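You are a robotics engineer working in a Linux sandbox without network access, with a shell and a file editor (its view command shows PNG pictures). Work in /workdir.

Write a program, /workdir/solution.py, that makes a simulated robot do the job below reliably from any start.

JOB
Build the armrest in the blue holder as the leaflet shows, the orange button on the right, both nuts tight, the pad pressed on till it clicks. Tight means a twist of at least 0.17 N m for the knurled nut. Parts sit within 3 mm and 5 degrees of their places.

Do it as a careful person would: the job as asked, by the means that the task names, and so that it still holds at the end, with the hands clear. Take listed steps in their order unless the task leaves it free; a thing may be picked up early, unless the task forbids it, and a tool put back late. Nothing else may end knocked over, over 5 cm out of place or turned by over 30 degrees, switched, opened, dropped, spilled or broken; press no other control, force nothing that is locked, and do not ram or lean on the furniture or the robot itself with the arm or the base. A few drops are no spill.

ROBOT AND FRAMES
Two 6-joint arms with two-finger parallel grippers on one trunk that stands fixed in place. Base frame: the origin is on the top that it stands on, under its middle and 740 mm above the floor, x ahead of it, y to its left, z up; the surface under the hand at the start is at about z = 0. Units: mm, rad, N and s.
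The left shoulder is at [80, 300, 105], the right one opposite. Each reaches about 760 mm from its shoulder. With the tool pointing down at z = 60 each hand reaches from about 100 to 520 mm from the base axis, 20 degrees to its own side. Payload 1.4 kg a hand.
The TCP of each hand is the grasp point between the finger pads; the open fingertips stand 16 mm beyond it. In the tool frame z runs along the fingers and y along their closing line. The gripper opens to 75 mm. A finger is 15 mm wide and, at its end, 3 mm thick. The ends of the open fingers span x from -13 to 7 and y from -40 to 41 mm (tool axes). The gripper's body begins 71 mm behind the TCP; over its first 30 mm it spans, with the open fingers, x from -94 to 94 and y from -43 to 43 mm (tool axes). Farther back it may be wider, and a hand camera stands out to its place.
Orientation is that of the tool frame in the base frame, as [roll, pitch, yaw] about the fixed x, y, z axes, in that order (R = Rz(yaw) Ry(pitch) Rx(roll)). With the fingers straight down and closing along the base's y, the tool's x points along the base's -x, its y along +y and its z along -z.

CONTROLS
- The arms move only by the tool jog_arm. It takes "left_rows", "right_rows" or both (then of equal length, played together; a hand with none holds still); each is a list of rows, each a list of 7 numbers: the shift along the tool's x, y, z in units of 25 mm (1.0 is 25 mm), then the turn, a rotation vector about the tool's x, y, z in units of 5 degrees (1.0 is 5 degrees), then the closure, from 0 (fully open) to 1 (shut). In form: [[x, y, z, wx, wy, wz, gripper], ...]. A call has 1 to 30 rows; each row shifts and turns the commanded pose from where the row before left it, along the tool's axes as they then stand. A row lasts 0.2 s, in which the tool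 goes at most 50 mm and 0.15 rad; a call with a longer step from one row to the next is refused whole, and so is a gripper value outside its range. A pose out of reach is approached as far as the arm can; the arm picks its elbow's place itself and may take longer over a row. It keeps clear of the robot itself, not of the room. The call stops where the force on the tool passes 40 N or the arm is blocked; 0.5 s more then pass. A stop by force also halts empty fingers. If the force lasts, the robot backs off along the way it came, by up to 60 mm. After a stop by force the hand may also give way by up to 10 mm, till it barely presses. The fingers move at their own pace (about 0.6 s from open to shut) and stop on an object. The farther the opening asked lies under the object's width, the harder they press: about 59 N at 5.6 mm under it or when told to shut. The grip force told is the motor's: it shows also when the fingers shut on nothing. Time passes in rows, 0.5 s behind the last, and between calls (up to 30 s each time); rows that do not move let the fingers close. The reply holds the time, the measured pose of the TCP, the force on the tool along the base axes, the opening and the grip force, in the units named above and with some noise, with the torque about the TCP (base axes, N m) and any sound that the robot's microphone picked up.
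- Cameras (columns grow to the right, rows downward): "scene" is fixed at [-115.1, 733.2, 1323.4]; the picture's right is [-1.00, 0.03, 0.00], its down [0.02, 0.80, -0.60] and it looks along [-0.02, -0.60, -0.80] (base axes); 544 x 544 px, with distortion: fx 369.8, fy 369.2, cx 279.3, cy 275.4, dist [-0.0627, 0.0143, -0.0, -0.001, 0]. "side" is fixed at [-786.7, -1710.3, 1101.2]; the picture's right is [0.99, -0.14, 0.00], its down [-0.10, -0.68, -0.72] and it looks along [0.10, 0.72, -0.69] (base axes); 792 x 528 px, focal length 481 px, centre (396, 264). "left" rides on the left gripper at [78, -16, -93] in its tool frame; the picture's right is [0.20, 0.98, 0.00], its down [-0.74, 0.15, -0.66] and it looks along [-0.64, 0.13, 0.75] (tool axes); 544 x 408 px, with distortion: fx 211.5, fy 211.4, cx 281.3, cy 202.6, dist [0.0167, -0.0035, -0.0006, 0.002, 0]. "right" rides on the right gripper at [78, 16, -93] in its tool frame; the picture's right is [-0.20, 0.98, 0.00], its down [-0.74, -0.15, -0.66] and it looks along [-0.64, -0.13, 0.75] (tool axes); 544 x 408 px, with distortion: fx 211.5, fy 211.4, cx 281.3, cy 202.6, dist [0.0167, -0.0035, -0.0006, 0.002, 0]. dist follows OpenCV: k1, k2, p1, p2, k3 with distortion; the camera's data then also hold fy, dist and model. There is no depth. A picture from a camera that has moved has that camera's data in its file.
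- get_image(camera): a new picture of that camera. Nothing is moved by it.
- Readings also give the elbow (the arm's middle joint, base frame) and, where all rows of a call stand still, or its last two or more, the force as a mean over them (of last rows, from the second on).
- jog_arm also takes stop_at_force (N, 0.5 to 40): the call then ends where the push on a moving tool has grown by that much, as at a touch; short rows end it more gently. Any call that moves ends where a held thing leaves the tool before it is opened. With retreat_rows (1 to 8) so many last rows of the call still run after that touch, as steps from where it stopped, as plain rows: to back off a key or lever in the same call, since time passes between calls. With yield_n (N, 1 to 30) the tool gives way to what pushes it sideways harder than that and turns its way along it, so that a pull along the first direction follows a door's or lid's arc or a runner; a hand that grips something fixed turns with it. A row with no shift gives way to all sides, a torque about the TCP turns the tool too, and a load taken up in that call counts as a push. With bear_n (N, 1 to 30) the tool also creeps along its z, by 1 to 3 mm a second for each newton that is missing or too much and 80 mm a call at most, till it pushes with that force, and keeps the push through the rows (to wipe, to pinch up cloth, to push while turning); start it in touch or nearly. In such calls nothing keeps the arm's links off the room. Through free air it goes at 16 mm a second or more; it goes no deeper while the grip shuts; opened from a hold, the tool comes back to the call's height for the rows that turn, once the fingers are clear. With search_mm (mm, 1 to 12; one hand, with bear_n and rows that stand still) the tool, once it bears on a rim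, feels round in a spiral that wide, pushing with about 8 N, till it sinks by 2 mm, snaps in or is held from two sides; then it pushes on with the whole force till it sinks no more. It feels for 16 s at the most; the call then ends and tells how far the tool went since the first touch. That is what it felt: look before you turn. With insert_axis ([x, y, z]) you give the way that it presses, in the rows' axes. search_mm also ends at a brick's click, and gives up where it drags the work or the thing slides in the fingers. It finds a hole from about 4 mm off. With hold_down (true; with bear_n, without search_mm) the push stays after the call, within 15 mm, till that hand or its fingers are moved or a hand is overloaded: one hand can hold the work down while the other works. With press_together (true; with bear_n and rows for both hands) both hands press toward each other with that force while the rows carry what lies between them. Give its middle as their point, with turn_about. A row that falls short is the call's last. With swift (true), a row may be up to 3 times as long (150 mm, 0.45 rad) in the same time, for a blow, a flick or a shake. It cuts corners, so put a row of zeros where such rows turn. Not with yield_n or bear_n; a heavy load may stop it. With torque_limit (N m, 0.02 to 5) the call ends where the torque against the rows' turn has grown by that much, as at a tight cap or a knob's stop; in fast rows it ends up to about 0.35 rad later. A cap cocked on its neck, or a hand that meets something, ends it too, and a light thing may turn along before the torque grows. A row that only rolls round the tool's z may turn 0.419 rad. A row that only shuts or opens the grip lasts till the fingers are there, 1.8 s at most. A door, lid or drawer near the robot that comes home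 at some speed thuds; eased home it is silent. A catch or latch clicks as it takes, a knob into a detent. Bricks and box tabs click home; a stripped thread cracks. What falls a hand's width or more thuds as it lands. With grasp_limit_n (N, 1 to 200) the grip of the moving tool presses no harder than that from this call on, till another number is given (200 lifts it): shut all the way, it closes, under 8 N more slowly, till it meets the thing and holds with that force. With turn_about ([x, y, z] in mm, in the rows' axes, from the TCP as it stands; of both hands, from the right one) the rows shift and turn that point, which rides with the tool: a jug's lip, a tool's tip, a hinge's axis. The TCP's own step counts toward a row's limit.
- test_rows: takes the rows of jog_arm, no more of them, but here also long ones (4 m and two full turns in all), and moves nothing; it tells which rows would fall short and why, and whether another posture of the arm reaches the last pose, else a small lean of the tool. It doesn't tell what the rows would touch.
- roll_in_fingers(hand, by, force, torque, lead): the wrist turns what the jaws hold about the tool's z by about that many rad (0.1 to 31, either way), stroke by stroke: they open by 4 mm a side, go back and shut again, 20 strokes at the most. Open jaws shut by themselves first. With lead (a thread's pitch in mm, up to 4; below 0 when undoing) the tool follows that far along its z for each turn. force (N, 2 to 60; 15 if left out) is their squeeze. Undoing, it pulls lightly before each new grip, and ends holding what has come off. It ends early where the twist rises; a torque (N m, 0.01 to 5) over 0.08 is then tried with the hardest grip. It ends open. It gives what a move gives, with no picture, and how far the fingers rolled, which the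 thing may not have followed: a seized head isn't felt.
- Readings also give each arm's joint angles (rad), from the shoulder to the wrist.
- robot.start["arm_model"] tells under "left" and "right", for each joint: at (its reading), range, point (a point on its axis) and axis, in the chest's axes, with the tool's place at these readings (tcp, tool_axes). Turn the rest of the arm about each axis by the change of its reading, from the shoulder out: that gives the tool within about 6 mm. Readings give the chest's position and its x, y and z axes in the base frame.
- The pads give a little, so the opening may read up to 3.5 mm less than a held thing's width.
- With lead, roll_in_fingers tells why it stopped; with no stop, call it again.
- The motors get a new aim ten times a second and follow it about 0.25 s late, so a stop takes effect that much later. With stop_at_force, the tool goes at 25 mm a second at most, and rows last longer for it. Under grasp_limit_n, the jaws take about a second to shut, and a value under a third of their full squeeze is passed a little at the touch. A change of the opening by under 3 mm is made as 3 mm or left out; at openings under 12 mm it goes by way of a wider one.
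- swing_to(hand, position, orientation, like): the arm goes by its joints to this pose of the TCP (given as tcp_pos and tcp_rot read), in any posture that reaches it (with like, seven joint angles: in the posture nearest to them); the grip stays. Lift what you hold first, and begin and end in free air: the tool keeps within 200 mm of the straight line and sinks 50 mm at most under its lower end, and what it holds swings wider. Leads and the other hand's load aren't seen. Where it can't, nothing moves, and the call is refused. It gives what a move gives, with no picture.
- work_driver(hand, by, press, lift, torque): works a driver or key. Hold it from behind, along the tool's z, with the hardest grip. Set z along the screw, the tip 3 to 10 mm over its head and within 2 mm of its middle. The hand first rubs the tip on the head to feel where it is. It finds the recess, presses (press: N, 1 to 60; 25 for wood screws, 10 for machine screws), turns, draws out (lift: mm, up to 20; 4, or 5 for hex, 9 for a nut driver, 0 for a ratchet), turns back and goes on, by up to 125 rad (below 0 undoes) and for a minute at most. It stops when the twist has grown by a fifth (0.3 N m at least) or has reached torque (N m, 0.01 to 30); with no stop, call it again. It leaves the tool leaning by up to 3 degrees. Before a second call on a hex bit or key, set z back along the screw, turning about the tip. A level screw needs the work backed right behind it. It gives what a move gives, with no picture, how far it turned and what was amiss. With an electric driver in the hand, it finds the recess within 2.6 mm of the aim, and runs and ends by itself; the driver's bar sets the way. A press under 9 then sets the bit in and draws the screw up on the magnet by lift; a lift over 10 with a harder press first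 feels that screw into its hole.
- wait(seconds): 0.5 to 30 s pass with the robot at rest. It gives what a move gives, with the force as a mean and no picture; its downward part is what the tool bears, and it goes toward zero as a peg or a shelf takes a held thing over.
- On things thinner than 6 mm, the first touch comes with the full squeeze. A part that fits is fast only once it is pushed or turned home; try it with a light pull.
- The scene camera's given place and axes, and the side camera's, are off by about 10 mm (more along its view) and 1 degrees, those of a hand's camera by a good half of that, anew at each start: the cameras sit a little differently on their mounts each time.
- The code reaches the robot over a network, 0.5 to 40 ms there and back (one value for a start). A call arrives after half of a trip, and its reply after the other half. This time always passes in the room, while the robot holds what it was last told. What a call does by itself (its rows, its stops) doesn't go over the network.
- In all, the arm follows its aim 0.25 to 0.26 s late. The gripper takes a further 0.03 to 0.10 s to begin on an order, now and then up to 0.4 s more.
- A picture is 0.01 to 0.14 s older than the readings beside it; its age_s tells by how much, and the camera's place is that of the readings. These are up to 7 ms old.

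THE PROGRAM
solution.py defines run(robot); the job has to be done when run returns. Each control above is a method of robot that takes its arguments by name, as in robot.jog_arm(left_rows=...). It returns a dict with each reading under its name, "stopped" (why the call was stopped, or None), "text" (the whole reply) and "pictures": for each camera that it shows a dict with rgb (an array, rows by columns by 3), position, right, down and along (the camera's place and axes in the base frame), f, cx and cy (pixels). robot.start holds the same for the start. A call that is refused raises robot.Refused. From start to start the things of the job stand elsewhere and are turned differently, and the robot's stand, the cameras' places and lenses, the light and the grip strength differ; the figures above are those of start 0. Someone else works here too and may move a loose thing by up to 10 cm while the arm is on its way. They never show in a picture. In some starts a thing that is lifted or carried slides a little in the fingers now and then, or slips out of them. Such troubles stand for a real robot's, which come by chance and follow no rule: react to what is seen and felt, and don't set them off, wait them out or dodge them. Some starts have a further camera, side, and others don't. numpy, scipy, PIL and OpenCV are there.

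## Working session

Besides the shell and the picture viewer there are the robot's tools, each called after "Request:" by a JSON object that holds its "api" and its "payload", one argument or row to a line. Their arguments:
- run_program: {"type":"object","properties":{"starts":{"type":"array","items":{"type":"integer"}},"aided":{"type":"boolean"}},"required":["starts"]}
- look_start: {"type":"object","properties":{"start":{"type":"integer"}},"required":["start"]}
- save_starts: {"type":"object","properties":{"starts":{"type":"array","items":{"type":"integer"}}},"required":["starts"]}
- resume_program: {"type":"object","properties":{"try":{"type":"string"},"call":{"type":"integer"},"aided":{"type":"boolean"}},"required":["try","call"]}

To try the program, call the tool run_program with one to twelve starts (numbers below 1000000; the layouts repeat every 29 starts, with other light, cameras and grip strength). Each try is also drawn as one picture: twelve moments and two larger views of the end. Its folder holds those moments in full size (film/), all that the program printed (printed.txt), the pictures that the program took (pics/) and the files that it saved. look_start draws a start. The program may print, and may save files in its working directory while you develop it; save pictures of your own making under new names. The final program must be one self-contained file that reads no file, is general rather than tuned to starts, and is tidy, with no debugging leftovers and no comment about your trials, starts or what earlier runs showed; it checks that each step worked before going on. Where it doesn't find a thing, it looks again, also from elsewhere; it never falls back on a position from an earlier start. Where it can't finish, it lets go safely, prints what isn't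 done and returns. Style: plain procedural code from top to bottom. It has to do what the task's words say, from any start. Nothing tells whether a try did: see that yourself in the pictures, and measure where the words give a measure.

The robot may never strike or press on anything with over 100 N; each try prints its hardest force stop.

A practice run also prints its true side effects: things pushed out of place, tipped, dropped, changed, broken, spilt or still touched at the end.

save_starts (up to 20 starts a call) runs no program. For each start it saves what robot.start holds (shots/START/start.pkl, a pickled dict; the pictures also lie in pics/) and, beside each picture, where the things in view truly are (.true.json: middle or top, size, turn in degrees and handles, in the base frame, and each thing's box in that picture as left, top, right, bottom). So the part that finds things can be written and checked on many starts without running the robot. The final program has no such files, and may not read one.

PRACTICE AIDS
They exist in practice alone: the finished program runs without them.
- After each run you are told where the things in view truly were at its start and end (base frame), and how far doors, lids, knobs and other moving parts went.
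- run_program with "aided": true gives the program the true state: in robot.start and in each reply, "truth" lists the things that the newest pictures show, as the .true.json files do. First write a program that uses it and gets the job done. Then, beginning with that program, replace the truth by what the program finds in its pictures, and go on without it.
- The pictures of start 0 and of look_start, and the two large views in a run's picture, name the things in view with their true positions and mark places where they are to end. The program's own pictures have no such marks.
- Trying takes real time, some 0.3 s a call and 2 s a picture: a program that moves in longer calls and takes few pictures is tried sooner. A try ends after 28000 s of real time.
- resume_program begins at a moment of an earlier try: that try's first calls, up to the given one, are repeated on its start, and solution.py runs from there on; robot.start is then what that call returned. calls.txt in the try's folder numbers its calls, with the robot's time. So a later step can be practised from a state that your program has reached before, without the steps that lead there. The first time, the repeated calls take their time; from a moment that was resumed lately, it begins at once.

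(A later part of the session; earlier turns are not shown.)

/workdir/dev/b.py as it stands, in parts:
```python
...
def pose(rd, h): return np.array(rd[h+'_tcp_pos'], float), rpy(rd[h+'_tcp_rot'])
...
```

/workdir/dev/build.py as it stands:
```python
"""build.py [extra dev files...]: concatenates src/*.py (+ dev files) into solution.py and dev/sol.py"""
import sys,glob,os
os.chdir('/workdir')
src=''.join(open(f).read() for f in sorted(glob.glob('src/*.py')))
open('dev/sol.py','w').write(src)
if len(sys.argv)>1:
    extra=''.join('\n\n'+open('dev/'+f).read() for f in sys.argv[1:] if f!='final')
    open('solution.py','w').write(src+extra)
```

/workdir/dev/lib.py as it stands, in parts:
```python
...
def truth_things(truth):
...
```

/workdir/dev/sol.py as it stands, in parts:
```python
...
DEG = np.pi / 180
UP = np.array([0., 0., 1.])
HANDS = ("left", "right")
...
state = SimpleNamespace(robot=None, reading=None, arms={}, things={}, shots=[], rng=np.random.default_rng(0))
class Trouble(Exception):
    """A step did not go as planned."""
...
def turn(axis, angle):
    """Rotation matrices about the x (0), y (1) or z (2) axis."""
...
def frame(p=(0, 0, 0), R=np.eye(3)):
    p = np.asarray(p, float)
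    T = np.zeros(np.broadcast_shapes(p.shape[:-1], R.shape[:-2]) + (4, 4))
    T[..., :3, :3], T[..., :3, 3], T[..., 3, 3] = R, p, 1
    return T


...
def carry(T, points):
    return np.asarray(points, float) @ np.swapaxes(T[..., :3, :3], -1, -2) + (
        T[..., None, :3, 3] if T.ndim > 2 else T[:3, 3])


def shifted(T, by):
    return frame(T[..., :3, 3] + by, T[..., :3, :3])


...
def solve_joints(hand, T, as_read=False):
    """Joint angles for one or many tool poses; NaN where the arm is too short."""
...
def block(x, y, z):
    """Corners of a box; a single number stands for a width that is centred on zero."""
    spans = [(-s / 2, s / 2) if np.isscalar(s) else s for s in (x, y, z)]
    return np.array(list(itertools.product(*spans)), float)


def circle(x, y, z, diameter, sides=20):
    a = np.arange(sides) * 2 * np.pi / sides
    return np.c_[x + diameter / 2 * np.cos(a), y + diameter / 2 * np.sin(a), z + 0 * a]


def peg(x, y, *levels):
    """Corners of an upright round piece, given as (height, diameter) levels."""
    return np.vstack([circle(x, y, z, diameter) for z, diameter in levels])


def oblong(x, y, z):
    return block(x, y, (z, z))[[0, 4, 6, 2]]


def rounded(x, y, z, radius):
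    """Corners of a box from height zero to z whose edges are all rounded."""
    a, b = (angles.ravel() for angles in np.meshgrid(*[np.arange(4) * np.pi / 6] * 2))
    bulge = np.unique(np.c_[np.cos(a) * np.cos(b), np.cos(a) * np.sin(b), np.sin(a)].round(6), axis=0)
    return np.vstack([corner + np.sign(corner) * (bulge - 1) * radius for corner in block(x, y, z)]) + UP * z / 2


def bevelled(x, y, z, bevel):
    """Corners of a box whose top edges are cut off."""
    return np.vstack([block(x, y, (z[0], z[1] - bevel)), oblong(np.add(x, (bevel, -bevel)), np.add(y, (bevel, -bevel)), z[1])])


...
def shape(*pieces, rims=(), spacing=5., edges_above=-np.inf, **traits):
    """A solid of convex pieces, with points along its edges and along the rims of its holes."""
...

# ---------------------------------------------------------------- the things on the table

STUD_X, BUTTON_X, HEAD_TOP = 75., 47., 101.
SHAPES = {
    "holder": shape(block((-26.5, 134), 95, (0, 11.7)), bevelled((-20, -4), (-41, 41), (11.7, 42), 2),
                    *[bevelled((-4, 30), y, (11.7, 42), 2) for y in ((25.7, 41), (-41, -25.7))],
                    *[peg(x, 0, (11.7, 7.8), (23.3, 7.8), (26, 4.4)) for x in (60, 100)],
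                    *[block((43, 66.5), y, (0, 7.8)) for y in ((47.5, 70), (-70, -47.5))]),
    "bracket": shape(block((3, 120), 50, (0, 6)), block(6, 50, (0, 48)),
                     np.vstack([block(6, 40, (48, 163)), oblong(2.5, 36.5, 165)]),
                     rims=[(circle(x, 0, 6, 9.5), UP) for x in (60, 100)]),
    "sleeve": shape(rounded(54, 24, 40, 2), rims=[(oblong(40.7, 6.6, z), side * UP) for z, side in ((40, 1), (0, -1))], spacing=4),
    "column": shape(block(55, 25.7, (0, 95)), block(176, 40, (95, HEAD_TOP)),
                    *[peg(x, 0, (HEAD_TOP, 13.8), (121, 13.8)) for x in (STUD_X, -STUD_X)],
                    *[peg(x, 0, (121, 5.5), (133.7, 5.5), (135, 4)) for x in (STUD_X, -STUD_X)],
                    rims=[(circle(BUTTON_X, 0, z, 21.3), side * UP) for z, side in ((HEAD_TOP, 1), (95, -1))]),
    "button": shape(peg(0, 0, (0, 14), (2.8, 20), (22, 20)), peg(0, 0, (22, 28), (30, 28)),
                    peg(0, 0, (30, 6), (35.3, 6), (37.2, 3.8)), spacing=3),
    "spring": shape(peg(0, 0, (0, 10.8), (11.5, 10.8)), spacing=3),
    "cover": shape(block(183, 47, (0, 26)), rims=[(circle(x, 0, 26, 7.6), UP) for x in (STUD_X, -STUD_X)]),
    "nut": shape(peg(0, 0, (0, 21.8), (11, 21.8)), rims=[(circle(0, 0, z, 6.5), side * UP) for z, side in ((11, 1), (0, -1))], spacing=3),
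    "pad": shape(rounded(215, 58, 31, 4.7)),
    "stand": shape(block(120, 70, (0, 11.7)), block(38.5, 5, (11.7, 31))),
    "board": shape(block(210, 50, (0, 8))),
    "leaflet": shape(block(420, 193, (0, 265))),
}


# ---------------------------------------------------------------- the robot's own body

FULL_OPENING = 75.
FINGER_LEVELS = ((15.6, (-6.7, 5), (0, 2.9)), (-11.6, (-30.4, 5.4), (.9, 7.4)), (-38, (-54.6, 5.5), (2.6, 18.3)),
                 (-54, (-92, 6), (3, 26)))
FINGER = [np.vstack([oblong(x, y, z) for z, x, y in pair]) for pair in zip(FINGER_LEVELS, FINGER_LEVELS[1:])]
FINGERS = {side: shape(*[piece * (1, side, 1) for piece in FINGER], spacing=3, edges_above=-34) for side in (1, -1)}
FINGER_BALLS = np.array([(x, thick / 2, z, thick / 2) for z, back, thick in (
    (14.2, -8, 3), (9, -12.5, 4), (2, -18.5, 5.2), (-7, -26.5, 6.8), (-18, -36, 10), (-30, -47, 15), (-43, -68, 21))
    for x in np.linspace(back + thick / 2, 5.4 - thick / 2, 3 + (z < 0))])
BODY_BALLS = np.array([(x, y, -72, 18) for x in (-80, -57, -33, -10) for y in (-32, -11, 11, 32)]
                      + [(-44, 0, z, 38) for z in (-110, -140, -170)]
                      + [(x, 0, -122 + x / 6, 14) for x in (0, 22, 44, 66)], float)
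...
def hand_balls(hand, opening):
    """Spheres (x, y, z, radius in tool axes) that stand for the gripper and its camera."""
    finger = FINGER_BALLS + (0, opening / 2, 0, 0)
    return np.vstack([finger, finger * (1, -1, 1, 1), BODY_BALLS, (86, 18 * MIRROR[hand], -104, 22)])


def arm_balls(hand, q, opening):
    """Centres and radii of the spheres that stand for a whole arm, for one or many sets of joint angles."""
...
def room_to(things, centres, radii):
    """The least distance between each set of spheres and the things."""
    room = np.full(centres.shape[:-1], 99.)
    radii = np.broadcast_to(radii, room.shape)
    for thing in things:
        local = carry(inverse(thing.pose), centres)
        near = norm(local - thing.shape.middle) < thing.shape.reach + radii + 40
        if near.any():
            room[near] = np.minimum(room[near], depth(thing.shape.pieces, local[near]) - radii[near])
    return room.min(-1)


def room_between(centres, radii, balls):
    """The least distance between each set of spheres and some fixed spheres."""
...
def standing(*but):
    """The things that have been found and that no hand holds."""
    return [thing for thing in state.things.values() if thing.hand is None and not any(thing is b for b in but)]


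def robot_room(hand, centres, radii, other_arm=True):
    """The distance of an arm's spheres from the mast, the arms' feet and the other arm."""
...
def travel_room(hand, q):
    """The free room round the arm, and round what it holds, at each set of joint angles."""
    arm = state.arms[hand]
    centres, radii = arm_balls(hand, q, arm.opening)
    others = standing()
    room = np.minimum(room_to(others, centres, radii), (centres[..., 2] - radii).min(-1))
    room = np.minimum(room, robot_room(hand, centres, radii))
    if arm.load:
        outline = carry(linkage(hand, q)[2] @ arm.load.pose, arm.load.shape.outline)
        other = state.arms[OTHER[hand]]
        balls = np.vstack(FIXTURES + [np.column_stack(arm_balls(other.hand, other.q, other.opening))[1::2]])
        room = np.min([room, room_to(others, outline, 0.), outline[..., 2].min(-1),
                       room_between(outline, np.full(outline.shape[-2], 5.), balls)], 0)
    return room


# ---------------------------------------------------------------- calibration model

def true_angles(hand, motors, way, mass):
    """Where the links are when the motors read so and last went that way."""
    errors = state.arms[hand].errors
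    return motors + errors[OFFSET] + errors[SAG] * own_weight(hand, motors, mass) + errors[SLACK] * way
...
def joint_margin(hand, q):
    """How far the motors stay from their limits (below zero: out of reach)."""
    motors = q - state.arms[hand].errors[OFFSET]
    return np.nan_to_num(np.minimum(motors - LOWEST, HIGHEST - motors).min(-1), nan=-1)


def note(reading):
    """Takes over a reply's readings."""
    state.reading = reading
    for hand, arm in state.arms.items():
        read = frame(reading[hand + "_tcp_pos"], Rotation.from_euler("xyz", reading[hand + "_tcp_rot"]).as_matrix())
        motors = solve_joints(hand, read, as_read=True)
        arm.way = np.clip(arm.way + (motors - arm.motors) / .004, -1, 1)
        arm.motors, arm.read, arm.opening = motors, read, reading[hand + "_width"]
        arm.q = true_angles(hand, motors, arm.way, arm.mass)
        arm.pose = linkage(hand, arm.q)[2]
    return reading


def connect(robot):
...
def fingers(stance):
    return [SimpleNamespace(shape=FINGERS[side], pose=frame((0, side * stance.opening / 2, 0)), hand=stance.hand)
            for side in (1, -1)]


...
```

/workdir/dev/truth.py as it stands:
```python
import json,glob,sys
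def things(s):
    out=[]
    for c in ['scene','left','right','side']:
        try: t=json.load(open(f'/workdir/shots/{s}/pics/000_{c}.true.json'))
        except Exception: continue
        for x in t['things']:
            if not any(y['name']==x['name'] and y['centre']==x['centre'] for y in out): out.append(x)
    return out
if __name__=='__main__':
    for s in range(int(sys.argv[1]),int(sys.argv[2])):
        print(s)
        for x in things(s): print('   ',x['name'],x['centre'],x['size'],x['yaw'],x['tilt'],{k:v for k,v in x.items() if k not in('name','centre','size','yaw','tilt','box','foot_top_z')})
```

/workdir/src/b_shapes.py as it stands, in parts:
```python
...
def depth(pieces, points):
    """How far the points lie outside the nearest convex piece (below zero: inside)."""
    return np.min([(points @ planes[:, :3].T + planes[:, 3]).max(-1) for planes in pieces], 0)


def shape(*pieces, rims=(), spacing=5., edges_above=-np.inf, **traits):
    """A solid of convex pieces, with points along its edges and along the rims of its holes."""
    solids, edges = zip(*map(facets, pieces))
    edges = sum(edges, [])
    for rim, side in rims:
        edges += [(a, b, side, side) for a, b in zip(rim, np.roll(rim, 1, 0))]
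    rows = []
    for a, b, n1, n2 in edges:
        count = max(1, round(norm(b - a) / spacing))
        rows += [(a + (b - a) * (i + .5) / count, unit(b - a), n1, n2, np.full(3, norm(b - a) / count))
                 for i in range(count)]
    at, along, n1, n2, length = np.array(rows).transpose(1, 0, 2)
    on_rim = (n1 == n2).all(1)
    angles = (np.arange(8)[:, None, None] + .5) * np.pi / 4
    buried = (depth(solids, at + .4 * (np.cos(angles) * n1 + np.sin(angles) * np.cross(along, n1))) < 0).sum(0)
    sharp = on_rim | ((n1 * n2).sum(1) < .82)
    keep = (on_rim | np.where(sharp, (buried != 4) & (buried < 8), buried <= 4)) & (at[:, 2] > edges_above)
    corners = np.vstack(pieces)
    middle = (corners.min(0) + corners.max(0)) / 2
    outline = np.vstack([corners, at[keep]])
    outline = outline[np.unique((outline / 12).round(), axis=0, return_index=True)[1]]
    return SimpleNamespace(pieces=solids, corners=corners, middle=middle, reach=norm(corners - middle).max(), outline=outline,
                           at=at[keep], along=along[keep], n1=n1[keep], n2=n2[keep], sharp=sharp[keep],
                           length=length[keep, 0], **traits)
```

```bash
cd /workdir && python - <<'E'
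import re
p='src/c_parts.py'
open(p,'w').write('''

# ---------------------------------------------------------------- the things on the table

def site(point, axis, width, bite, dislike=0.):
    """A place to grip: the fingers close along that axis, and the point lies bite mm beyond the TCP."""
    return SimpleNamespace(point=np.array(point, float), axis=axis, width=width, bite=bite, dislike=dislike)


STUD_X, BUTTON_X, HEAD_TOP, STUD_TOP = 75., 47., 101., 135.
ROUND = 24
SHAPES = {
    "holder": shape(block((-26.5, 134), 95, (0, 11.7)), bevelled((-20, -4), (-41, 41), (11.7, 42), 2),
                    *[bevelled((-4, 30), y, (11.7, 42), 2) for y in ((25.7, 41), (-41, -25.7))],
                    *[peg(x, 0, (11.7, 7.8), (23.3, 7.8), (26, 4.4)) for x in (60, 100)],
                    *[block((43, 66.5), y, (0, 7.8)) for y in ((47.5, 70), (-70, -47.5))], spins=1),
    "bracket": shape(block((3, 120), 50, (0, 6)), block(6, 50, (0, 48)),
                     np.vstack([block(6, 40, (48, 163)), oblong(2.5, 36.5, 165)]),
                     rims=[(circle(x, 0, 6, 9.5), UP) for x in (60, 100)], spins=1, mass=.4,
                     sites=[site((0, 0, z), 0, 6, 2) for z in (75, 110, 145)]),
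    "sleeve": shape(rounded(54, 24, 40, 2), spacing=4, spins=2, mass=.04,
                    rims=[(oblong(40.7, 6.6, z), side * UP) for z, side in ((40, 1), (0, -1))],
                    sites=[site((x, 0, 22), 1, 24, 5, abs(x) / 50) for x in (-10, 0, 10)] + [site((0, 0, 22), 0, 54, 8, .3)]),
    "column": shape(block(55, 25.7, (0, 95)), block(176, 40, (95, HEAD_TOP)),
                    *[peg(x, 0, (HEAD_TOP, 13.8), (121, 13.8)) for x in (STUD_X, -STUD_X)],
                    *[peg(x, 0, (121, 5.5), (133.7, 5.5), (STUD_TOP, 4)) for x in (STUD_X, -STUD_X)],
                    rims=[(circle(BUTTON_X, 0, z, 21.3), side * UP) for z, side in ((HEAD_TOP, 1), (95, -1))],
                    spins=1, mass=.15,
                    sites=[site((0, 0, 98), 1, 40, 3, .3)] + [site((0, 0, z), axis, width, bite, abs(z - 65) / 40)
                           for z in (45, 65) for axis, width, bite in ((1, 25.7, 4), (0, 55, 7))]),
    "button": shape(peg(0, 0, (0, 14), (2.8, 20), (22, 20)), peg(0, 0, (22, 28), (30, 28)),
                    peg(0, 0, (30, 6), (35.3, 6), (37.2, 3.8)), spacing=3, spins=ROUND, mass=.015,
                    sites=[site((0, 0, 27), 1, 28, 11)]),
    "spring": shape(peg(0, 0, (0, 10.8), (11.5, 10.8)), spacing=3, spins=ROUND, mass=.002,
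                    sites=[site((0, 0, 8), 1, 10.8, 12)]),
    "cover": shape(block(183, 47, (0, 26)), rims=[(circle(x, 0, 26, 7.6), UP) for x in (STUD_X, -STUD_X)],
                   spins=2, mass=.06, sites=[site((0, 0, 15), 1, 47, 6)]),
    "nut": shape(peg(0, 0, (0, 21.8), (11, 21.8)), spacing=3, spins=ROUND, mass=.02,
                 rims=[(circle(0, 0, z, 6.5), side * UP) for z, side in ((11, 1), (0, -1))],
                 sites=[site((0, 0, 7.5), 1, 21.8, 11.5)]),
    "pad": shape(rounded(215, 58, 31, 4.7), spins=2, mass=.1, sites=[site((0, 0, 17), 1, 58, 6)]),
    "stand": shape(block(120, 70, (0, 11.7)), block(38.5, 5, (11.7, 31)), spins=2),
    "board": shape(block(210, 50, (0, 8)), spins=2),
    "leaflet": shape(block(420, 193, (0, 265)), spins=1),
}
''')
s=open('src/d_arm.py').read()
s=s.replace('''    """The least distance between each set of spheres and the things."""''','''    """The distance of each sphere from the nearest of the things and from the table."""''')
s=s.replace('''    room = np.full(centres.shape[:-1], 99.)
    radii = np.broadcast_to(radii, room.shape)
''','''    room = centres[..., 2] - radii
    radii = np.broadcast_to(radii, room.shape)
''')
s=s.replace('''    return room.min(-1)


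def room_between''','''    return room


def room_between''')
s=s.replace('''    room = np.minimum(room_to(others, centres, radii), (centres[..., 2] - radii).min(-1))
    room = np.minimum(room, robot_room(hand, centres, radii))
''','''    room = np.minimum(room_to(others, centres, radii).min(-1), robot_room(hand, centres, radii))
''')
s=s.replace('''room_to(others, outline, 0.), outline[..., 2].min(-1),''','''room_to(others, outline, 0.).min(-1),''')
s=s.replace("(motors - arm.motors) / .004","(motors - arm.motors) / GEAR_PLAY")
s=s.replace('''# ---------------------------------------------------------------- calibration model
''','''# ---------------------------------------------------------------- calibration model

GEAR_PLAY = np.array([.0028, .001, .0012, .0012, .0016, .0012])

''')
open('src/d_arm.py','w').write(s)
E
cat > src/g_plan.py <<'E'


# ---------------------------------------------------------------- choosing grips

BACK_OFF = 42.


def opening_for(width):
    return min(width + 18, FULL_OPENING)


def backed(T, by=BACK_OFF):
    """The tool drawn back along its fingers."""
    return shifted(T, -by * T[..., :3, 2])


def spun(shape, pose):
    """All poses in which the shape looks the same."""
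    return pose @ frame(R=turn(2, np.arange(shape.spins) * 2 * np.pi / shape.spins))


def grips(shape):
    """The ways to grip a shape, as (site, tool poses in the shape's frame)."""
    angles = np.arange(48) * np.pi / 24
    for place in shape.sites:
        R = np.concatenate([turn(2, (place.axis - 1) * np.pi / 2 + flip) @ turn(1, angles) for flip in (0, np.pi)])
        yield place, frame(place.point - R @ (-1, 0, place.bite), R)


def awkwardness(hand, poses, opening, things):
    """A cost for each path of tool poses (along the first axis); infinite if it is out of reach or not clear."""
    q = solve_joints(hand, poses)
    margin = joint_margin(hand, q).min(0)
    cost, able = np.full(margin.shape, np.inf), margin > .06
    if able.any():
        centres, radii = arm_balls(hand, q[:, able], opening)
        room = (room_to(things, centres, radii) / np.minimum(1 + .6 * radii, 12)).min(-1)
        room = np.minimum(room, robot_room(hand, centres, radii, other_arm=False) / 15).min(0)
        cost[able] = np.where(room > .4, 1 / room.clip(.1, 1.6) + .15 / margin[able].clip(None, .4), np.inf)
    return cost


def grip_costs(hand, thing, pose, rise, place, holds):
    """The cost of each hold for each like pose of the thing, as it is set there from above or taken from there."""
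    tools = spun(thing.shape, pose)[:, None] @ holds
    path = np.array([tools, backed(tools, BACK_OFF / 2), backed(tools), shifted(tools, UP * rise / 2), shifted(tools, UP * rise)])
    itself = SimpleNamespace(shape=thing.shape, pose=pose)
    return (awkwardness(hand, path[:3], opening_for(place.width), standing(thing) + [itself])
            + awkwardness(hand, path[3:], place.width, standing(thing)) / 2)


def best_move(thing, start, goal, rise):
    """The best way for one hand to take the thing from start and set it at the goal from that much above."""
    best = SimpleNamespace(cost=np.inf)
    for hand, (place, holds) in itertools.product(HANDS, grips(thing.shape)):
        taking = grip_costs(hand, thing, start, 40, place, holds)
        able = np.isfinite(taking.min(0))
        if able.any():
            setting = grip_costs(hand, thing, goal, rise, place, holds[able])
            costs = taking[:, able].min(0) + setting.min(0) + place.dislike
            i = costs.argmin()
            if costs[i] < best.cost:
                best = SimpleNamespace(cost=costs[i], hand=hand, width=place.width, hold=holds[able][i],
                                       first_spin=taking[:, able][:, i].argmin(), last_spin=setting[:, i].argmin())
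    return best
E
python dev/build.py && cd dev && cat > feas.py <<'E'
from sol import *
exec(open('lib.py').read())
from truth import things
d=pickle.load(open('../shots/0/start.pkl','rb'))
connect(SimpleNamespace(start=d))
def mk(name,pose): return SimpleNamespace(name=name,shape=SHAPES[name.rstrip('2')],pose=pose,hand=None)
HOLD={0:(277,-4)}
def layout(s):
    T=things(s)
    if s+29<40: T=T+[t for t in things(s+29) if not any(t['centre']==u['centre'] for u in T)]
    th=truth_things(T)
    return th,T
import sys
for s in map(int,sys.argv[1:]):
    th,T=layout(s)
    state.things=th
    # a free place for the holder
    for xy in [HOLD.get(s,(300,0))]+[(290,y) for y in (-60,60,-120,120,170)]:
        H=frame((*xy,0))
        if room_to(list(th.values()),carry(H,SHAPES['holder'].outline)+(0,0,3),0).min()>2.9: break
    th['holder']=mk('holder',H)
    B=H@frame((0,0,11.7)); Z=turn(2,-np.pi/2); C=B@frame((0,0,88),Z)
    seats=dict(bracket=(B,45),sleeve=(B@frame((0,0,48),Z),132),column=(C,92),button=(C@frame((47,0,82)),35),spring=(C@frame((47,0,109)),22),cover=(C@frame((0,0,99)),50),
      nut=(C@frame((75,0,133)),17),nut2=(C@frame((-75,0,133)),17),pad=(C@frame((0,0,115)),40))
    out=[]
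    for n,(G,rise) in seats.items():
        if n not in th: continue
        t0=time.time(); m=best_move(th[n],th[n].pose,G,rise)
        if np.isfinite(m.cost):
            W=spun(th[n].shape,G)[m.last_spin]@m.hold
            out.append(f"{n}:{m.hand[0]} {m.cost:.1f} w{m.width:.0f} l{np.degrees(np.arccos(-W[2,2])):.0f}{'v' if W[2,0]<0 else '^'} {time.time()-t0:.1f}s")
        else: out.append(n+':NONE')
        th[n].pose=G
    print(s,xy,' | '.join(out))
E
python feas.py $(seq 0 28)
```

```text
0 (277, -4) bracket:NONE | sleeve:l 6.9 w54 l30^ 0.1s | column:NONE | button:l 3.4 w28 l45v 0.4s | spring:l 6.2 w11 l38v 0.3s | cover:r 3.9 w47 l38v 0.0s | nut:l 4.1 w22 l38v 0.3s | nut2:NONE | pad:r 5.5 w58 l38v 0.0s
1 (290, 60) bracket:NONE | sleeve:NONE | column:r 3.5 w40 l45v 0.1s | button:r 3.2 w28 l45v 0.4s | cover:r 3.7 w47 l45v 0.0s | nut:l 4.0 w22 l38v 0.3s | nut2:l 4.5 w22 l45v 0.3s | pad:r 5.3 w58 l45v 0.0s
2 (290, -120) bracket:NONE | sleeve:NONE | column:NONE | button:NONE | cover:l 3.7 w47 l45v 0.0s | nut:r 4.6 w22 l38v 0.2s | nut2:r 7.6 w22 l30v 0.3s | pad:NONE
3 (290, 170) bracket:NONE | sleeve:NONE | column:NONE | button:r 3.3 w28 l45v 0.4s | cover:NONE | nut:l 4.1 w22 l38v 0.4s | nut2:NONE | pad:NONE
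4 (300, 0) bracket:r 4.7 w6 l30v 0.0s | sleeve:NONE | column:NONE | button:l 3.4 w28 l45v 0.4s | spring:r 5.6 w11 l30v 0.5s | cover:r 4.3 w47 l38v 0.0s | nut:r 4.0 w22 l38v 0.4s | nut2:r 5.0 w22 l38v 0.2s | pad:r 6.1 w58 l38v 0.0s
5 (290, 120) bracket:l 3.8 w6 l52v 0.0s | sleeve:NONE | column:NONE | button:r 4.2 w28 l38v 0.6s | cover:r 3.7 w47 l45v 0.0s | nut:l 4.0 w22 l38v 0.3s | nut2:l 4.4 w22 l38v 0.3s | pad:NONE
6 (290, 120) bracket:l 3.7 w6 l52^ 0.0s | sleeve:NONE | column:NONE | button:r 3.0 w28 l45v 0.5s | cover:r 3.7 w47 l45v 0.0s | nut:r 4.8 w22 l45v 0.4s | nut2:l 4.4 w22 l38v 0.3s | pad:r 4.2 w58 l45v 0.0s
7 (290, 60) bracket:r 3.9 w6 l52v 0.0s | sleeve:NONE | column:NONE | button:r 3.2 w28 l45v 0.8s | spring:l 5.7 w11 l30v 0.2s | cover:r 3.7 w47 l45v 0.0s | nut:l 4.0 w22 l38v 0.4s | nut2:l 4.2 w22 l38v 0.3s | pad:r 4.1 w58 l45v 0.0s
8 (300, 0) bracket:NONE | sleeve:NONE | column:NONE | button:r 3.4 w28 l45v 0.4s | cover:r 4.5 w47 l38v 0.0s | nut:r 4.0 w22 l38v 0.2s | pad:r 4.3 w58 l45v 0.0s
9 (290, 120) bracket:NONE | sleeve:l 5.9 w24 l30^ 0.2s | column:NONE | button:r 4.3 w28 l52v 0.6s | cover:r 3.9 w47 l45v 0.0s | nut:l 4.0 w22 l38v 0.4s | nut2:l 4.4 w22 l38v 0.2s | pad:r 4.2 w58 l45v 0.0s
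10 (290, 60) bracket:NONE | sleeve:NONE | column:l 4.5 w40 l45v 0.0s | button:NONE | cover:l 5.0 w47 l38v 0.0s | nut:r 4.0 w22 l38v 0.5s | pad:r 4.1 w58 l45v 0.0s
11 (300, 0) bracket:NONE | sleeve:NONE | column:NONE | button:l 3.4 w28 l45v 0.4s | cover:r 4.2 w47 l38v 0.0s | pad:r 4.3 w58 l45v 0.0s
12 (290, -60) bracket:NONE | sleeve:NONE | column:NONE | button:r 4.0 w28 l45v 0.5s | cover:r 4.5 w47 l45v 0.0s | nut:NONE | pad:NONE
13 (290, 60) bracket:NONE | sleeve:NONE | column:l 4.1 w40 l45v 0.0s | cover:r 3.8 w47 l45v 0.0s | pad:r 4.1 w58 l45v 0.0s
14 (290, 60) bracket:NONE | sleeve:NONE | column:NONE | button:r 3.0 w28 l45v 0.5s | spring:l 5.7 w11 l30v 0.4s | cover:r 3.7 w47 l45v 0.0s | nut:NONE | pad:r 4.2 w58 l45v 0.0s
15 (290, 60) bracket:r 3.0 w6 l52v 0.0s | sleeve:NONE | column:l 4.1 w40 l45v 0.1s | button:r 3.0 w28 l45v 0.5s | cover:r 3.7 w47 l45v 0.0s | nut:NONE | nut2:NONE | pad:r 4.1 w58 l45v 0.0s
16 (300, 0) bracket:r 3.0 w6 l52v 0.0s | sleeve:NONE | column:l 3.6 w40 l45v 0.1s | button:l 3.4 w28 l45v 0.3s | cover:r 5.4 w47 l38v 0.0s | nut:r 4.0 w22 l38v 0.2s | pad:r 5.1 w58 l45v 0.0s
17 (300, 0) bracket:NONE | sleeve:NONE | column:l 3.6 w40 l45v 0.1s | button:r 3.3 w28 l45v 0.5s | cover:l 4.5 w47 l45v 0.0s | nut:r 4.0 w22 l38v 0.4s | nut2:r 4.1 w22 l38v 0.3s | pad:r 4.3 w58 l45v 0.0s
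18 (290, 170) bracket:NONE | sleeve:NONE | column:r 5.3 w40 l52v 0.1s | spring:r 3.6 w11 l38v 0.2s | cover:NONE | pad:NONE
19 (300, 0) bracket:r 3.0 w6 l45v 0.1s | sleeve:NONE | column:r 3.6 w40 l45v 0.1s | button:r 3.6 w28 l45v 0.5s | cover:r 3.8 w47 l45v 0.0s | nut:r 4.0 w22 l38v 0.3s | nut2:l 4.0 w22 l38v 0.3s | pad:r 4.3 w58 l45v 0.0s
20 (290, 60) bracket:r 3.0 w6 l75v 0.0s | sleeve:NONE | column:r 3.5 w40 l45v 0.1s | button:NONE | cover:r 3.7 w47 l45v 0.0s | pad:r 4.1 w58 l45v 0.0s
21 (300, 0) bracket:NONE | sleeve:NONE | column:NONE | button:r 3.6 w28 l45v 0.5s | cover:r 4.2 w47 l38v 0.0s | pad:r 5.7 w58 l38v 0.0s
22 (290, -60) bracket:NONE | sleeve:NONE | column:NONE | cover:l 3.7 w47 l45v 0.0s | pad:r 5.1 w58 l45v 0.0s
23 (290, 120) bracket:NONE | sleeve:NONE | column:NONE | button:l 3.4 w28 l45v 0.3s | spring:NONE | cover:r 4.4 w47 l45v 0.0s | nut:l 4.0 w22 l38v 0.3s | nut2:l 4.6 w22 l45v 0.3s | pad:r 4.2 w58 l45v 0.0s
24 (290, -120) bracket:NONE | sleeve:r 4.7 w24 l38^ 0.2s | column:NONE | button:r 5.1 w28 l45v 0.4s | spring:NONE | cover:l 3.7 w47 l45v 0.0s | nut:r 4.4 w22 l38v 0.5s | nut2:r 4.0 w22 l38v 0.1s | pad:NONE
25 (290, -120) bracket:l 3.0 w6 l75v 0.1s | sleeve:NONE | column:NONE | button:l 3.6 w28 l45v 0.3s | cover:NONE | nut:r 5.1 w22 l38v 0.2s | nut2:r 4.0 w22 l38v 0.2s | pad:NONE
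26 (290, 60) bracket:l 3.4 w6 l45v 0.0s | sleeve:NONE | column:NONE | button:r 3.0 w28 l45v 0.4s | cover:r 3.7 w47 l45v 0.0s | nut:l 4.0 w22 l38v 0.3s | pad:r 4.6 w58 l45v 0.0s
27 (290, 60) bracket:r 3.1 w6 l52v 0.0s | sleeve:NONE | column:l 4.1 w40 l45v 0.0s | button:r 3.2 w28 l45v 0.4s | cover:r 3.7 w47 l45v 0.0s | pad:NONE
28 (290, -120) bracket:l 3.0 w6 l83v 0.0s | sleeve:NONE | column:NONE | button:l 3.6 w28 l45v 0.7s | cover:NONE | nut:r 4.9 w22 l45v 0.5s | pad:NONE
```

```bash
cd /workdir && python - <<'E'
s=open('src/c_parts.py').read()
s=s.replace('''spins=1, mass=.4,
''','''spins=1, mass=.4, tilts=[(0, 90), (0, -90), (1, -90)],
''')
s=s.replace('spacing=4, spins=2, mass=.04,','spacing=4, spins=2, mass=.04, tilts=[(0, 90), (1, 90)],')
s=s.replace('spins=1, mass=.15,','spins=1, mass=.15, tilts=[(0, 85.7), (0, -85.7)],')
s=s.replace('spins=ROUND, mass=.015,','spins=ROUND, mass=.015,\n                    tilts=[(0, 78.5), (0, 162)],')
s=s.replace('spins=ROUND, mass=.002,','spins=ROUND, mass=.002, tilts=[(0, 90)],')
s=s.replace('spins=2, mass=.06,','spins=2, mass=.06, tilts=[(0, 90)],')
s=s.replace('spins=ROUND, mass=.02,','spins=ROUND, mass=.02, tilts=[(0, 90)],')
s=s.replace('spins=2, mass=.1,','spins=2, mass=.1, tilts=[(0, 90)],')
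open('src/c_parts.py','w').write(s)
s=open('src/b_shapes.py').read()
s=s.replace("def shape(*pieces, rims=(), spacing=5., edges_above=-np.inf, **traits):","def shape(*pieces, rims=(), spacing=5., edges_above=-np.inf, tilts=(), **traits):")
s=s.replace('''    return SimpleNamespace(pieces=solids,''','''    rests = [turn(axis, angle * DEG) for axis, angle in [(0, 0), *tilts]]
    rests = [frame(-np.r_[(R @ middle)[:2], (corners @ R[2]).min()], R) for R in rests]
    return SimpleNamespace(pieces=solids, rests=rests,''')
open('src/b_shapes.py','w').write(s)
E
cat > src/g_plan.py <<'E'


# ---------------------------------------------------------------- choosing grips

BACK_OFF = 42.


def opening_for(width):
    return min(width + 18, FULL_OPENING)


def backed(T, by=BACK_OFF):
    """The tool drawn back along its fingers."""
    return shifted(T, -by * T[..., :3, 2])


def spun(shape, pose):
    """All poses in which the shape looks the same, along a new last batch axis."""
    return pose[..., None, :, :] @ frame(R=turn(2, np.arange(shape.spins) * 2 * np.pi / shape.spins))


def ease(room, radii):
    """The room round spheres as a share of what they should have: little for a fingertip, more for the bulk."""
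    return (room / np.minimum(1 + .6 * radii, 12)).min(-1)


def grips(shape):
    """The ways to grip a shape: a hand, a site and the tool poses, in the shape's frame, that stay clear of it."""
    angles, found = np.arange(60) * np.pi / 30, []
    for hand, place in itertools.product(HANDS, shape.sites):
        R = np.concatenate([turn(2, (place.axis - 1) * np.pi / 2 + flip) @ turn(1, angles)
                            for flip in (0, np.pi)[:1 + (shape.spins == 1)]])
        holds, balls = frame(place.point - R @ (-1, 0, place.bite), R), hand_balls(hand, opening_for(place.width))
        centres = carry(np.array([holds, backed(holds, BACK_OFF / 2), backed(holds)]), balls[:, :3])
        clear = ease(depth(shape.pieces, centres) - balls[:, 3], balls[:, 3]).min(0)
        found.append(SimpleNamespace(hand=hand, width=place.width, holds=holds[clear > .5],
                                     dislike=place.dislike + 1 / clear[clear > .5].clip(None, 1)))
    return found


def awkwardness(hand, poses, opening, things):
    """A cost for each path of tool poses (along the first axis); infinite if it is out of reach or not clear."""
    q = solve_joints(hand, poses)
    margin = joint_margin(hand, q).min(0)
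    cost, able = np.full(margin.shape, np.inf), margin > .06
    if able.any():
        centres, radii = arm_balls(hand, q[:, able], opening)
        room = np.minimum(ease(room_to(things, centres, radii), radii),
                          robot_room(hand, centres, radii, other_arm=False) / 15).min(0)
        cost[able] = np.where(room > .45, 1 / room.clip(.1, 1.5) + .15 / margin[able].clip(None, .35), np.inf)
    return cost


def hold_costs(thing, grip, poses, rise, wanted=True):
    """The cost of each wanted hold for the thing at these poses and its likes, if it comes from or goes up by rise."""
    wanted = np.broadcast_to(wanted, len(grip.holds))
    tools = spun(thing.shape, poses)[..., None, :, :] @ grip.holds[wanted]
    path = np.array([tools, backed(tools, BACK_OFF / 2), backed(tools), shifted(tools, UP * rise / 2), shifted(tools, UP * rise)])
    costs = np.full(tools.shape[:-3] + wanted.shape, np.inf)
    costs[..., wanted] = awkwardness(grip.hand, path, opening_for(grip.width), standing(thing))
    return costs


def cheapest(choices, takings, settings, goal):
    """The best move to the goal, from the costs of each grip's holds where the thing is taken and where it is set."""
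    best = SimpleNamespace(cost=np.inf)
    for grip, taking, setting in zip(choices, takings, settings):
        costs = taking.min(0) + setting.min(0) + grip.dislike
        if len(costs) and costs.min() < best.cost:
            i = costs.argmin()
            best = SimpleNamespace(cost=costs[i], hand=grip.hand, width=grip.width, hold=grip.holds[i], goal=goal,
                                   spin=taking[:, i].argmin())
    return best


def free_spots(thing, count):
    """Random resting poses for the thing on free parts of the table."""
    rests = np.array(thing.shape.rests)
    like_now = (rests[:, 2, :3] @ thing.pose[2, :3]).argmax()
    kinds = state.rng.choice([0, 0, 0, like_now, state.rng.integers(len(rests))], 8 * count)
    places = state.rng.uniform((200, -420, 0), (480, 420, 0), (8 * count, 3))
    poses = frame(places, turn(2, state.rng.uniform(0, 2 * np.pi, 8 * count))) @ rests[kinds]
    outlines = carry(poses, thing.shape.outline) + 30 * UP
    things = [SimpleNamespace(shape=other.shape, pose=shifted(other.pose, 30 * UP)) for other in standing(thing)]
    return poses[room_to(things, outlines, 0.).min(-1) > 25][:count]


def plan_move(thing, goal, rise):
    """How to take the thing to the goal, or else to a place on the table where it can be gripped anew."""
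    choices = grips(thing.shape)
    takings = [hold_costs(thing, grip, thing.pose, 40) for grip in choices]
    settings = [hold_costs(thing, grip, goal, rise) for grip in choices]
    best = cheapest(choices, takings, settings, None)
    least = best.cost
    for _ in range(4):
        if least < 8.5 or (least < np.inf and best.goal is not None):
            break
        spots = free_spots(thing, 12 if thing.shape.spins == ROUND else 80)
        between = [hold_costs(thing, grip, spots, 40, np.isfinite(np.minimum(taking.min(0), setting.min(0))))
                   for grip, taking, setting in zip(choices, takings, settings)]
        for i, spot in enumerate(spots):
            there = [costs[i] for costs in between]
            move = cheapest(choices, takings, there, spot)
            total = move.cost + min(cheapest(choices, there, settings, None).cost, 40 - 10 * spot[2, 2]) - 2
            if total < least:
                best, least = move, total
    if not np.isfinite(best.cost):
        raise Trouble(f"no hand can grip the {thing.name} where it is")
    return best
E
python dev/build.py && cd dev && python - <<'E'
s=open('feas.py').read()
i=s.index("        t0=time.time()")
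s=s[:i]+'''        t0=time.time(); txt=n+':'
        for k in range(3):
            try: m=plan_move(th[n],G,rise)
            except Trouble: txt+='NONE'; break
            txt+=f"{m.hand[0]}{m.cost:.1f}"
            if m.goal is None:
                txt+=f" w{m.width:.0f} l{np.degrees(np.arccos(-m.hold[2,2])):.0f}{'v' if m.hold[2,0]<0 else '^'}"; break
            th[n].pose=m.goal; txt+='>'
        out.append(txt+f" {time.time()-t0:.0f}s")
        th[n].pose=G
    print(s,xy,' | '.join(out))
'''
s=s.replace("frame((0,0,48),Z),132)","frame((0,0,78),Z),102)")
open('feas.py','w').write(s)
E
python feas.py $(seq 0 28)
```

```text
0 (277, -4) bracket:r4.5>l3.5 w6 l42v 0s | sleeve:r4.1 w54 l48v 0s | column:l3.5>r3.6 w40 l48v 1s | button:l3.5 w28 l48v 0s | spring:r3.9>r3.5>l3.4> 3s | cover:r3.9 w47 l42v 0s | nut:l4.1 w22 l42v 0s | nut2:r4.3>l4.9 w22 l36v 1s | pad:r5.2 w58 l36v 0s
1 (290, 60) bracket:l3.6>l3.2>l3.3> 1s | sleeve:r4.3 w54 l48v 0s | column:r3.5 w40 l48v 0s | button:r3.2 w28 l42v 0s | cover:r3.8 w47 l42v 0s | nut:l4.1 w22 l36v 0s | nut2:r3.6>l5.0 w22 l36v 2s | pad:r4.0>r3.5 w58 l42v 0s
2 (290, -120) bracket:r3.2>l3.2 w6 l54v 0s | sleeve:l4.7 w24 l48v 0s | column:l3.9>l3.7 w40 l48v 1s | button:r3.3>l3.5 w28 l48v 1s | cover:l3.8 w47 l42v 0s | nut:r4.4 w22 l42v 0s | nut2:r6.7 w22 l30v 0s | pad:r3.2>l3.2>l3.2> 1s
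3 (290, 170) bracket:NONE 1s | sleeve:l5.2 w54 l36v 0s | column:l4.7>l3.5>l3.5> 1s | button:r3.3 w28 l42v 0s | cover:r3.2>r3.2>r3.2> 1s | nut:r4.1 w22 l42v 0s | nut2:r3.6>l5.5 w22 l36v 1s | pad:r3.3>r3.2>r3.2> 1s
4 (300, 0) bracket:r4.4 w6 l30v 0s | sleeve:l4.4 w54 l42v 0s | column:r4.2>l3.6 w40 l48v 1s | button:l3.5 w28 l48v 0s | spring:r3.2>r3.2>r3.2> 4s | cover:r4.1 w47 l42v 0s | nut:r4.1 w22 l42v 0s | nut2:r4.7 w22 l42v 0s | pad:r4.6 w58 l42v 0s
5 (290, 120) bracket:l3.7 w6 l60v 0s | sleeve:l4.0>l3.7 w54 l42v 1s | column:l4.4>r3.9 w40 l48v 1s | button:r4.1 w28 l48v 0s | cover:r3.8 w47 l42v 0s | nut:l4.1 w22 l36v 0s | nut2:l4.3 w22 l42v 0s | pad:r3.2>r3.2>r3.2> 1s
6 (290, 120) bracket:l3.3 w6 l54^ 0s | sleeve:l4.6 w54 l36v 0s | column:l3.5>r3.7 w40 l48v 1s | button:r3.2 w28 l48v 0s | cover:r3.8 w47 l42v 0s | nut:NONE 3s | nut2:l4.3 w22 l42v 0s | pad:r3.2>r3.2>r3.2> 1s
7 (290, 60) bracket:r3.5 w6 l60v 0s | sleeve:r4.7 w24 l48v 0s | column:NONE 1s | button:r3.3 w28 l42v 0s | spring:l3.2>l3.2>l3.2> 3s | cover:r3.8 w47 l42v 0s | nut:r4.1 w22 l36v 0s | nut2:l4.2 w22 l42v 0s | pad:r3.5 w58 l42v 0s
8 (300, 0) bracket:l3.2>r3.2 w6 l60v 0s | sleeve:l3.8 w54 l42v 0s | column:NONE 1s | button:r3.4 w28 l48v 0s | cover:r4.4 w47 l42v 0s | nut:r4.1 w22 l42v 0s | pad:r3.6 w58 l42v 0s
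9 (290, 120) bracket:r5.1>r3.2>l3.6 w6 l54^ 1s | sleeve:l3.2>l3.8 w54 l42v 1s | column:l3.5>r3.8 w40 l48v 0s | button:r3.7 w28 l48v 0s | cover:r3.8 w47 l42v 0s | nut:l4.1 w22 l36v 0s | nut2:l4.3 w22 l42v 0s | pad:r3.2>r3.2>r3.2> 1s
10 (290, 60) bracket:r3.2>l3.6 w6 l60v 0s | sleeve:l3.8 w54 l42v 0s | column:l4.3 w40 l48v 0s | button:NONE 2s | cover:l5.2 w47 l42v 0s | nut:r4.1 w22 l36v 0s | pad:r3.5 w58 l42v 0s
11 (300, 0) bracket:l3.2>l3.2>r3.2 w6 l66v 1s | sleeve:l3.9 w54 l42v 0s | column:l3.5>r3.6 w40 l48v 0s | button:r3.4 w28 l48v 0s | cover:r4.0 w47 l42v 0s | pad:r3.6 w58 l42v 0s
12 (290, -60) bracket:l3.4>r4.3 w6 l66v 0s | sleeve:l4.4 w54 l48v 0s | column:r3.6>l3.7 w40 l48v 1s | button:r4.1 w28 l42v 0s | cover:r3.9 w47 l42v 0s | nut:r5.9>r5.0 w22 l36v 1s | pad:r3.3>l3.8 w58 l42v 0s
13 (290, 60) bracket:l3.2>r3.2 w6 l60v 0s | sleeve:r4.3 w54 l48v 0s | column:l4.0 w40 l48v 0s | cover:r3.4 w47 l42v 0s | pad:r3.5 w58 l42v 0s
14 (290, 60) bracket:l4.9>r3.2 w6 l72v 0s | sleeve:l4.3 w54 l42v 0s | column:l3.6>r3.5 w40 l48v 1s | button:r3.2 w28 l42v 0s | spring:l3.2>l3.2>l3.2> 3s | cover:r3.4 w47 l42v 0s | nut:r3.6>r4.8 w22 l36v 1s | pad:r3.5 w58 l42v 0s
15 (290, 60) bracket:r3.2 w6 l54v 0s | sleeve:r4.8 w54 l42v 0s | column:l4.0 w40 l48v 0s | button:r3.2 w28 l48v 0s | cover:r3.4 w47 l42v 0s | nut:r3.6>r4.8 w22 l36v 2s | nut2:r4.9>l5.2 w22 l36v 2s | pad:r3.5 w58 l42v 0s
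16 (300, 0) bracket:r3.2 w6 l60v 0s | sleeve:l3.9 w54 l42v 0s | column:l3.6 w40 l48v 0s | button:l3.5 w28 l48v 0s | cover:r5.5 w47 l36v 0s | nut:r4.1 w22 l42v 0s | pad:r4.0 w58 l42v 0s
17 (300, 0) bracket:NONE 0s | sleeve:l4.7 w24 l48v 0s | column:l3.6 w40 l48v 0s | button:r3.3 w28 l48v 0s | cover:l4.8 w47 l42v 0s | nut:r4.1 w22 l36v 0s | nut2:r4.1 w22 l42v 0s | pad:r3.6 w58 l42v 0s
18 (290, 170) bracket:l3.2>r3.2 w6 l90v 0s | sleeve:l4.2 w54 l42v 0s | column:r4.3 w40 l54v 0s | spring:r3.6 w11 l42v 0s | cover:r3.2>r3.2>r3.2> 1s | pad:r3.2>r3.2>r3.2> 1s
19 (300, 0) bracket:r3.2 w6 l54v 0s | sleeve:l4.1 w54 l42v 0s | column:r3.6 w40 l48v 0s | button:r3.6 w28 l42v 0s | cover:r3.5 w47 l42v 0s | nut:l4.1 w22 l42v 0s | nut2:l4.1 w22 l42v 0s | pad:r3.6 w58 l42v 0s
20 (290, 60) bracket:r3.2 w6 l72v 0s | sleeve:r4.9 w54 l42v 0s | column:r3.5 w40 l48v 0s | button:NONE 2s | cover:r3.4 w47 l42v 0s | pad:r3.5 w58 l42v 0s
21 (300, 0) bracket:l4.0>l3.4 w6 l48v 0s | sleeve:r3.8 w54 l42v 0s | column:NONE 1s | button:r3.4 w28 l48v 0s | cover:r4.1 w47 l42v 0s | pad:r4.5 w58 l42v 0s
22 (290, -60) bracket:NONE 1s | sleeve:l5.1 w54 l42v 0s | column:NONE 1s | cover:l3.4 w47 l42v 0s | pad:r4.4 w58 l42v 0s
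23 (290, 120) bracket:l3.3>r3.2 w6 l48v 0s | sleeve:l3.7 w54 l42v 0s | column:r3.5>r6.1 w55 l48^ 0s | button:l3.5 w28 l48v 0s | spring:NONE 0s | cover:r4.1 w47 l42v 0s | nut:l4.1 w22 l36v 0s | nut2:r3.6>l5.3 w22 l36v 2s | pad:r3.2>r3.2>r3.2> 1s
24 (290, -120) bracket:l3.2>r3.3 w6 l54v 0s | sleeve:r4.6 w24 l36^ 0s | column:r5.1>l3.7 w40 l48v 1s | button:r5.2 w28 l36v 0s | spring:r3.4>r3.3>r3.2> 2s | cover:l3.8 w47 l42v 0s | nut:r4.6 w22 l36v 0s | nut2:r4.1 w22 l36v 0s | pad:NONE 1s
25 (290, -120) bracket:l3.2 w6 l66v 0s | sleeve:r5.0 w24 l48v 0s | column:r3.5>l3.7 w40 l48v 1s | button:l3.6 w28 l48v 0s | cover:r3.2>l3.8 w47 l42v 0s | nut:r4.9 w22 l42v 0s | nut2:r4.1 w22 l36v 0s | pad:r3.2>r3.2>r3.2> 1s
26 (290, 60) bracket:l3.5 w6 l42v 0s | sleeve:l3.9 w54 l42v 0s | column:l4.9>r3.5 w40 l48v 1s | button:r3.2 w28 l48v 0s | cover:r3.4 w47 l42v 0s | nut:l4.1 w22 l36v 0s | pad:r4.4 w58 l42v 0s
27 (290, 60) bracket:r3.2 w6 l60v 0s | sleeve:l3.2>l3.7 w54 l42v 1s | column:l4.0 w40 l48v 0s | button:r3.2 w28 l42v 0s | cover:r3.4 w47 l42v 0s | pad:NONE 1s
28 (290, -120) bracket:l3.2 w6 l78v 0s | sleeve:r5.0 w24 l48v 0s | column:r4.6>l3.7 w40 l48v 1s | button:l3.8 w28 l48v 0s | cover:r3.2>l3.8 w47 l42v 0s | nut:r4.4 w22 l42v 0s | pad:r3.5>l3.2>l3.2> 1s
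```

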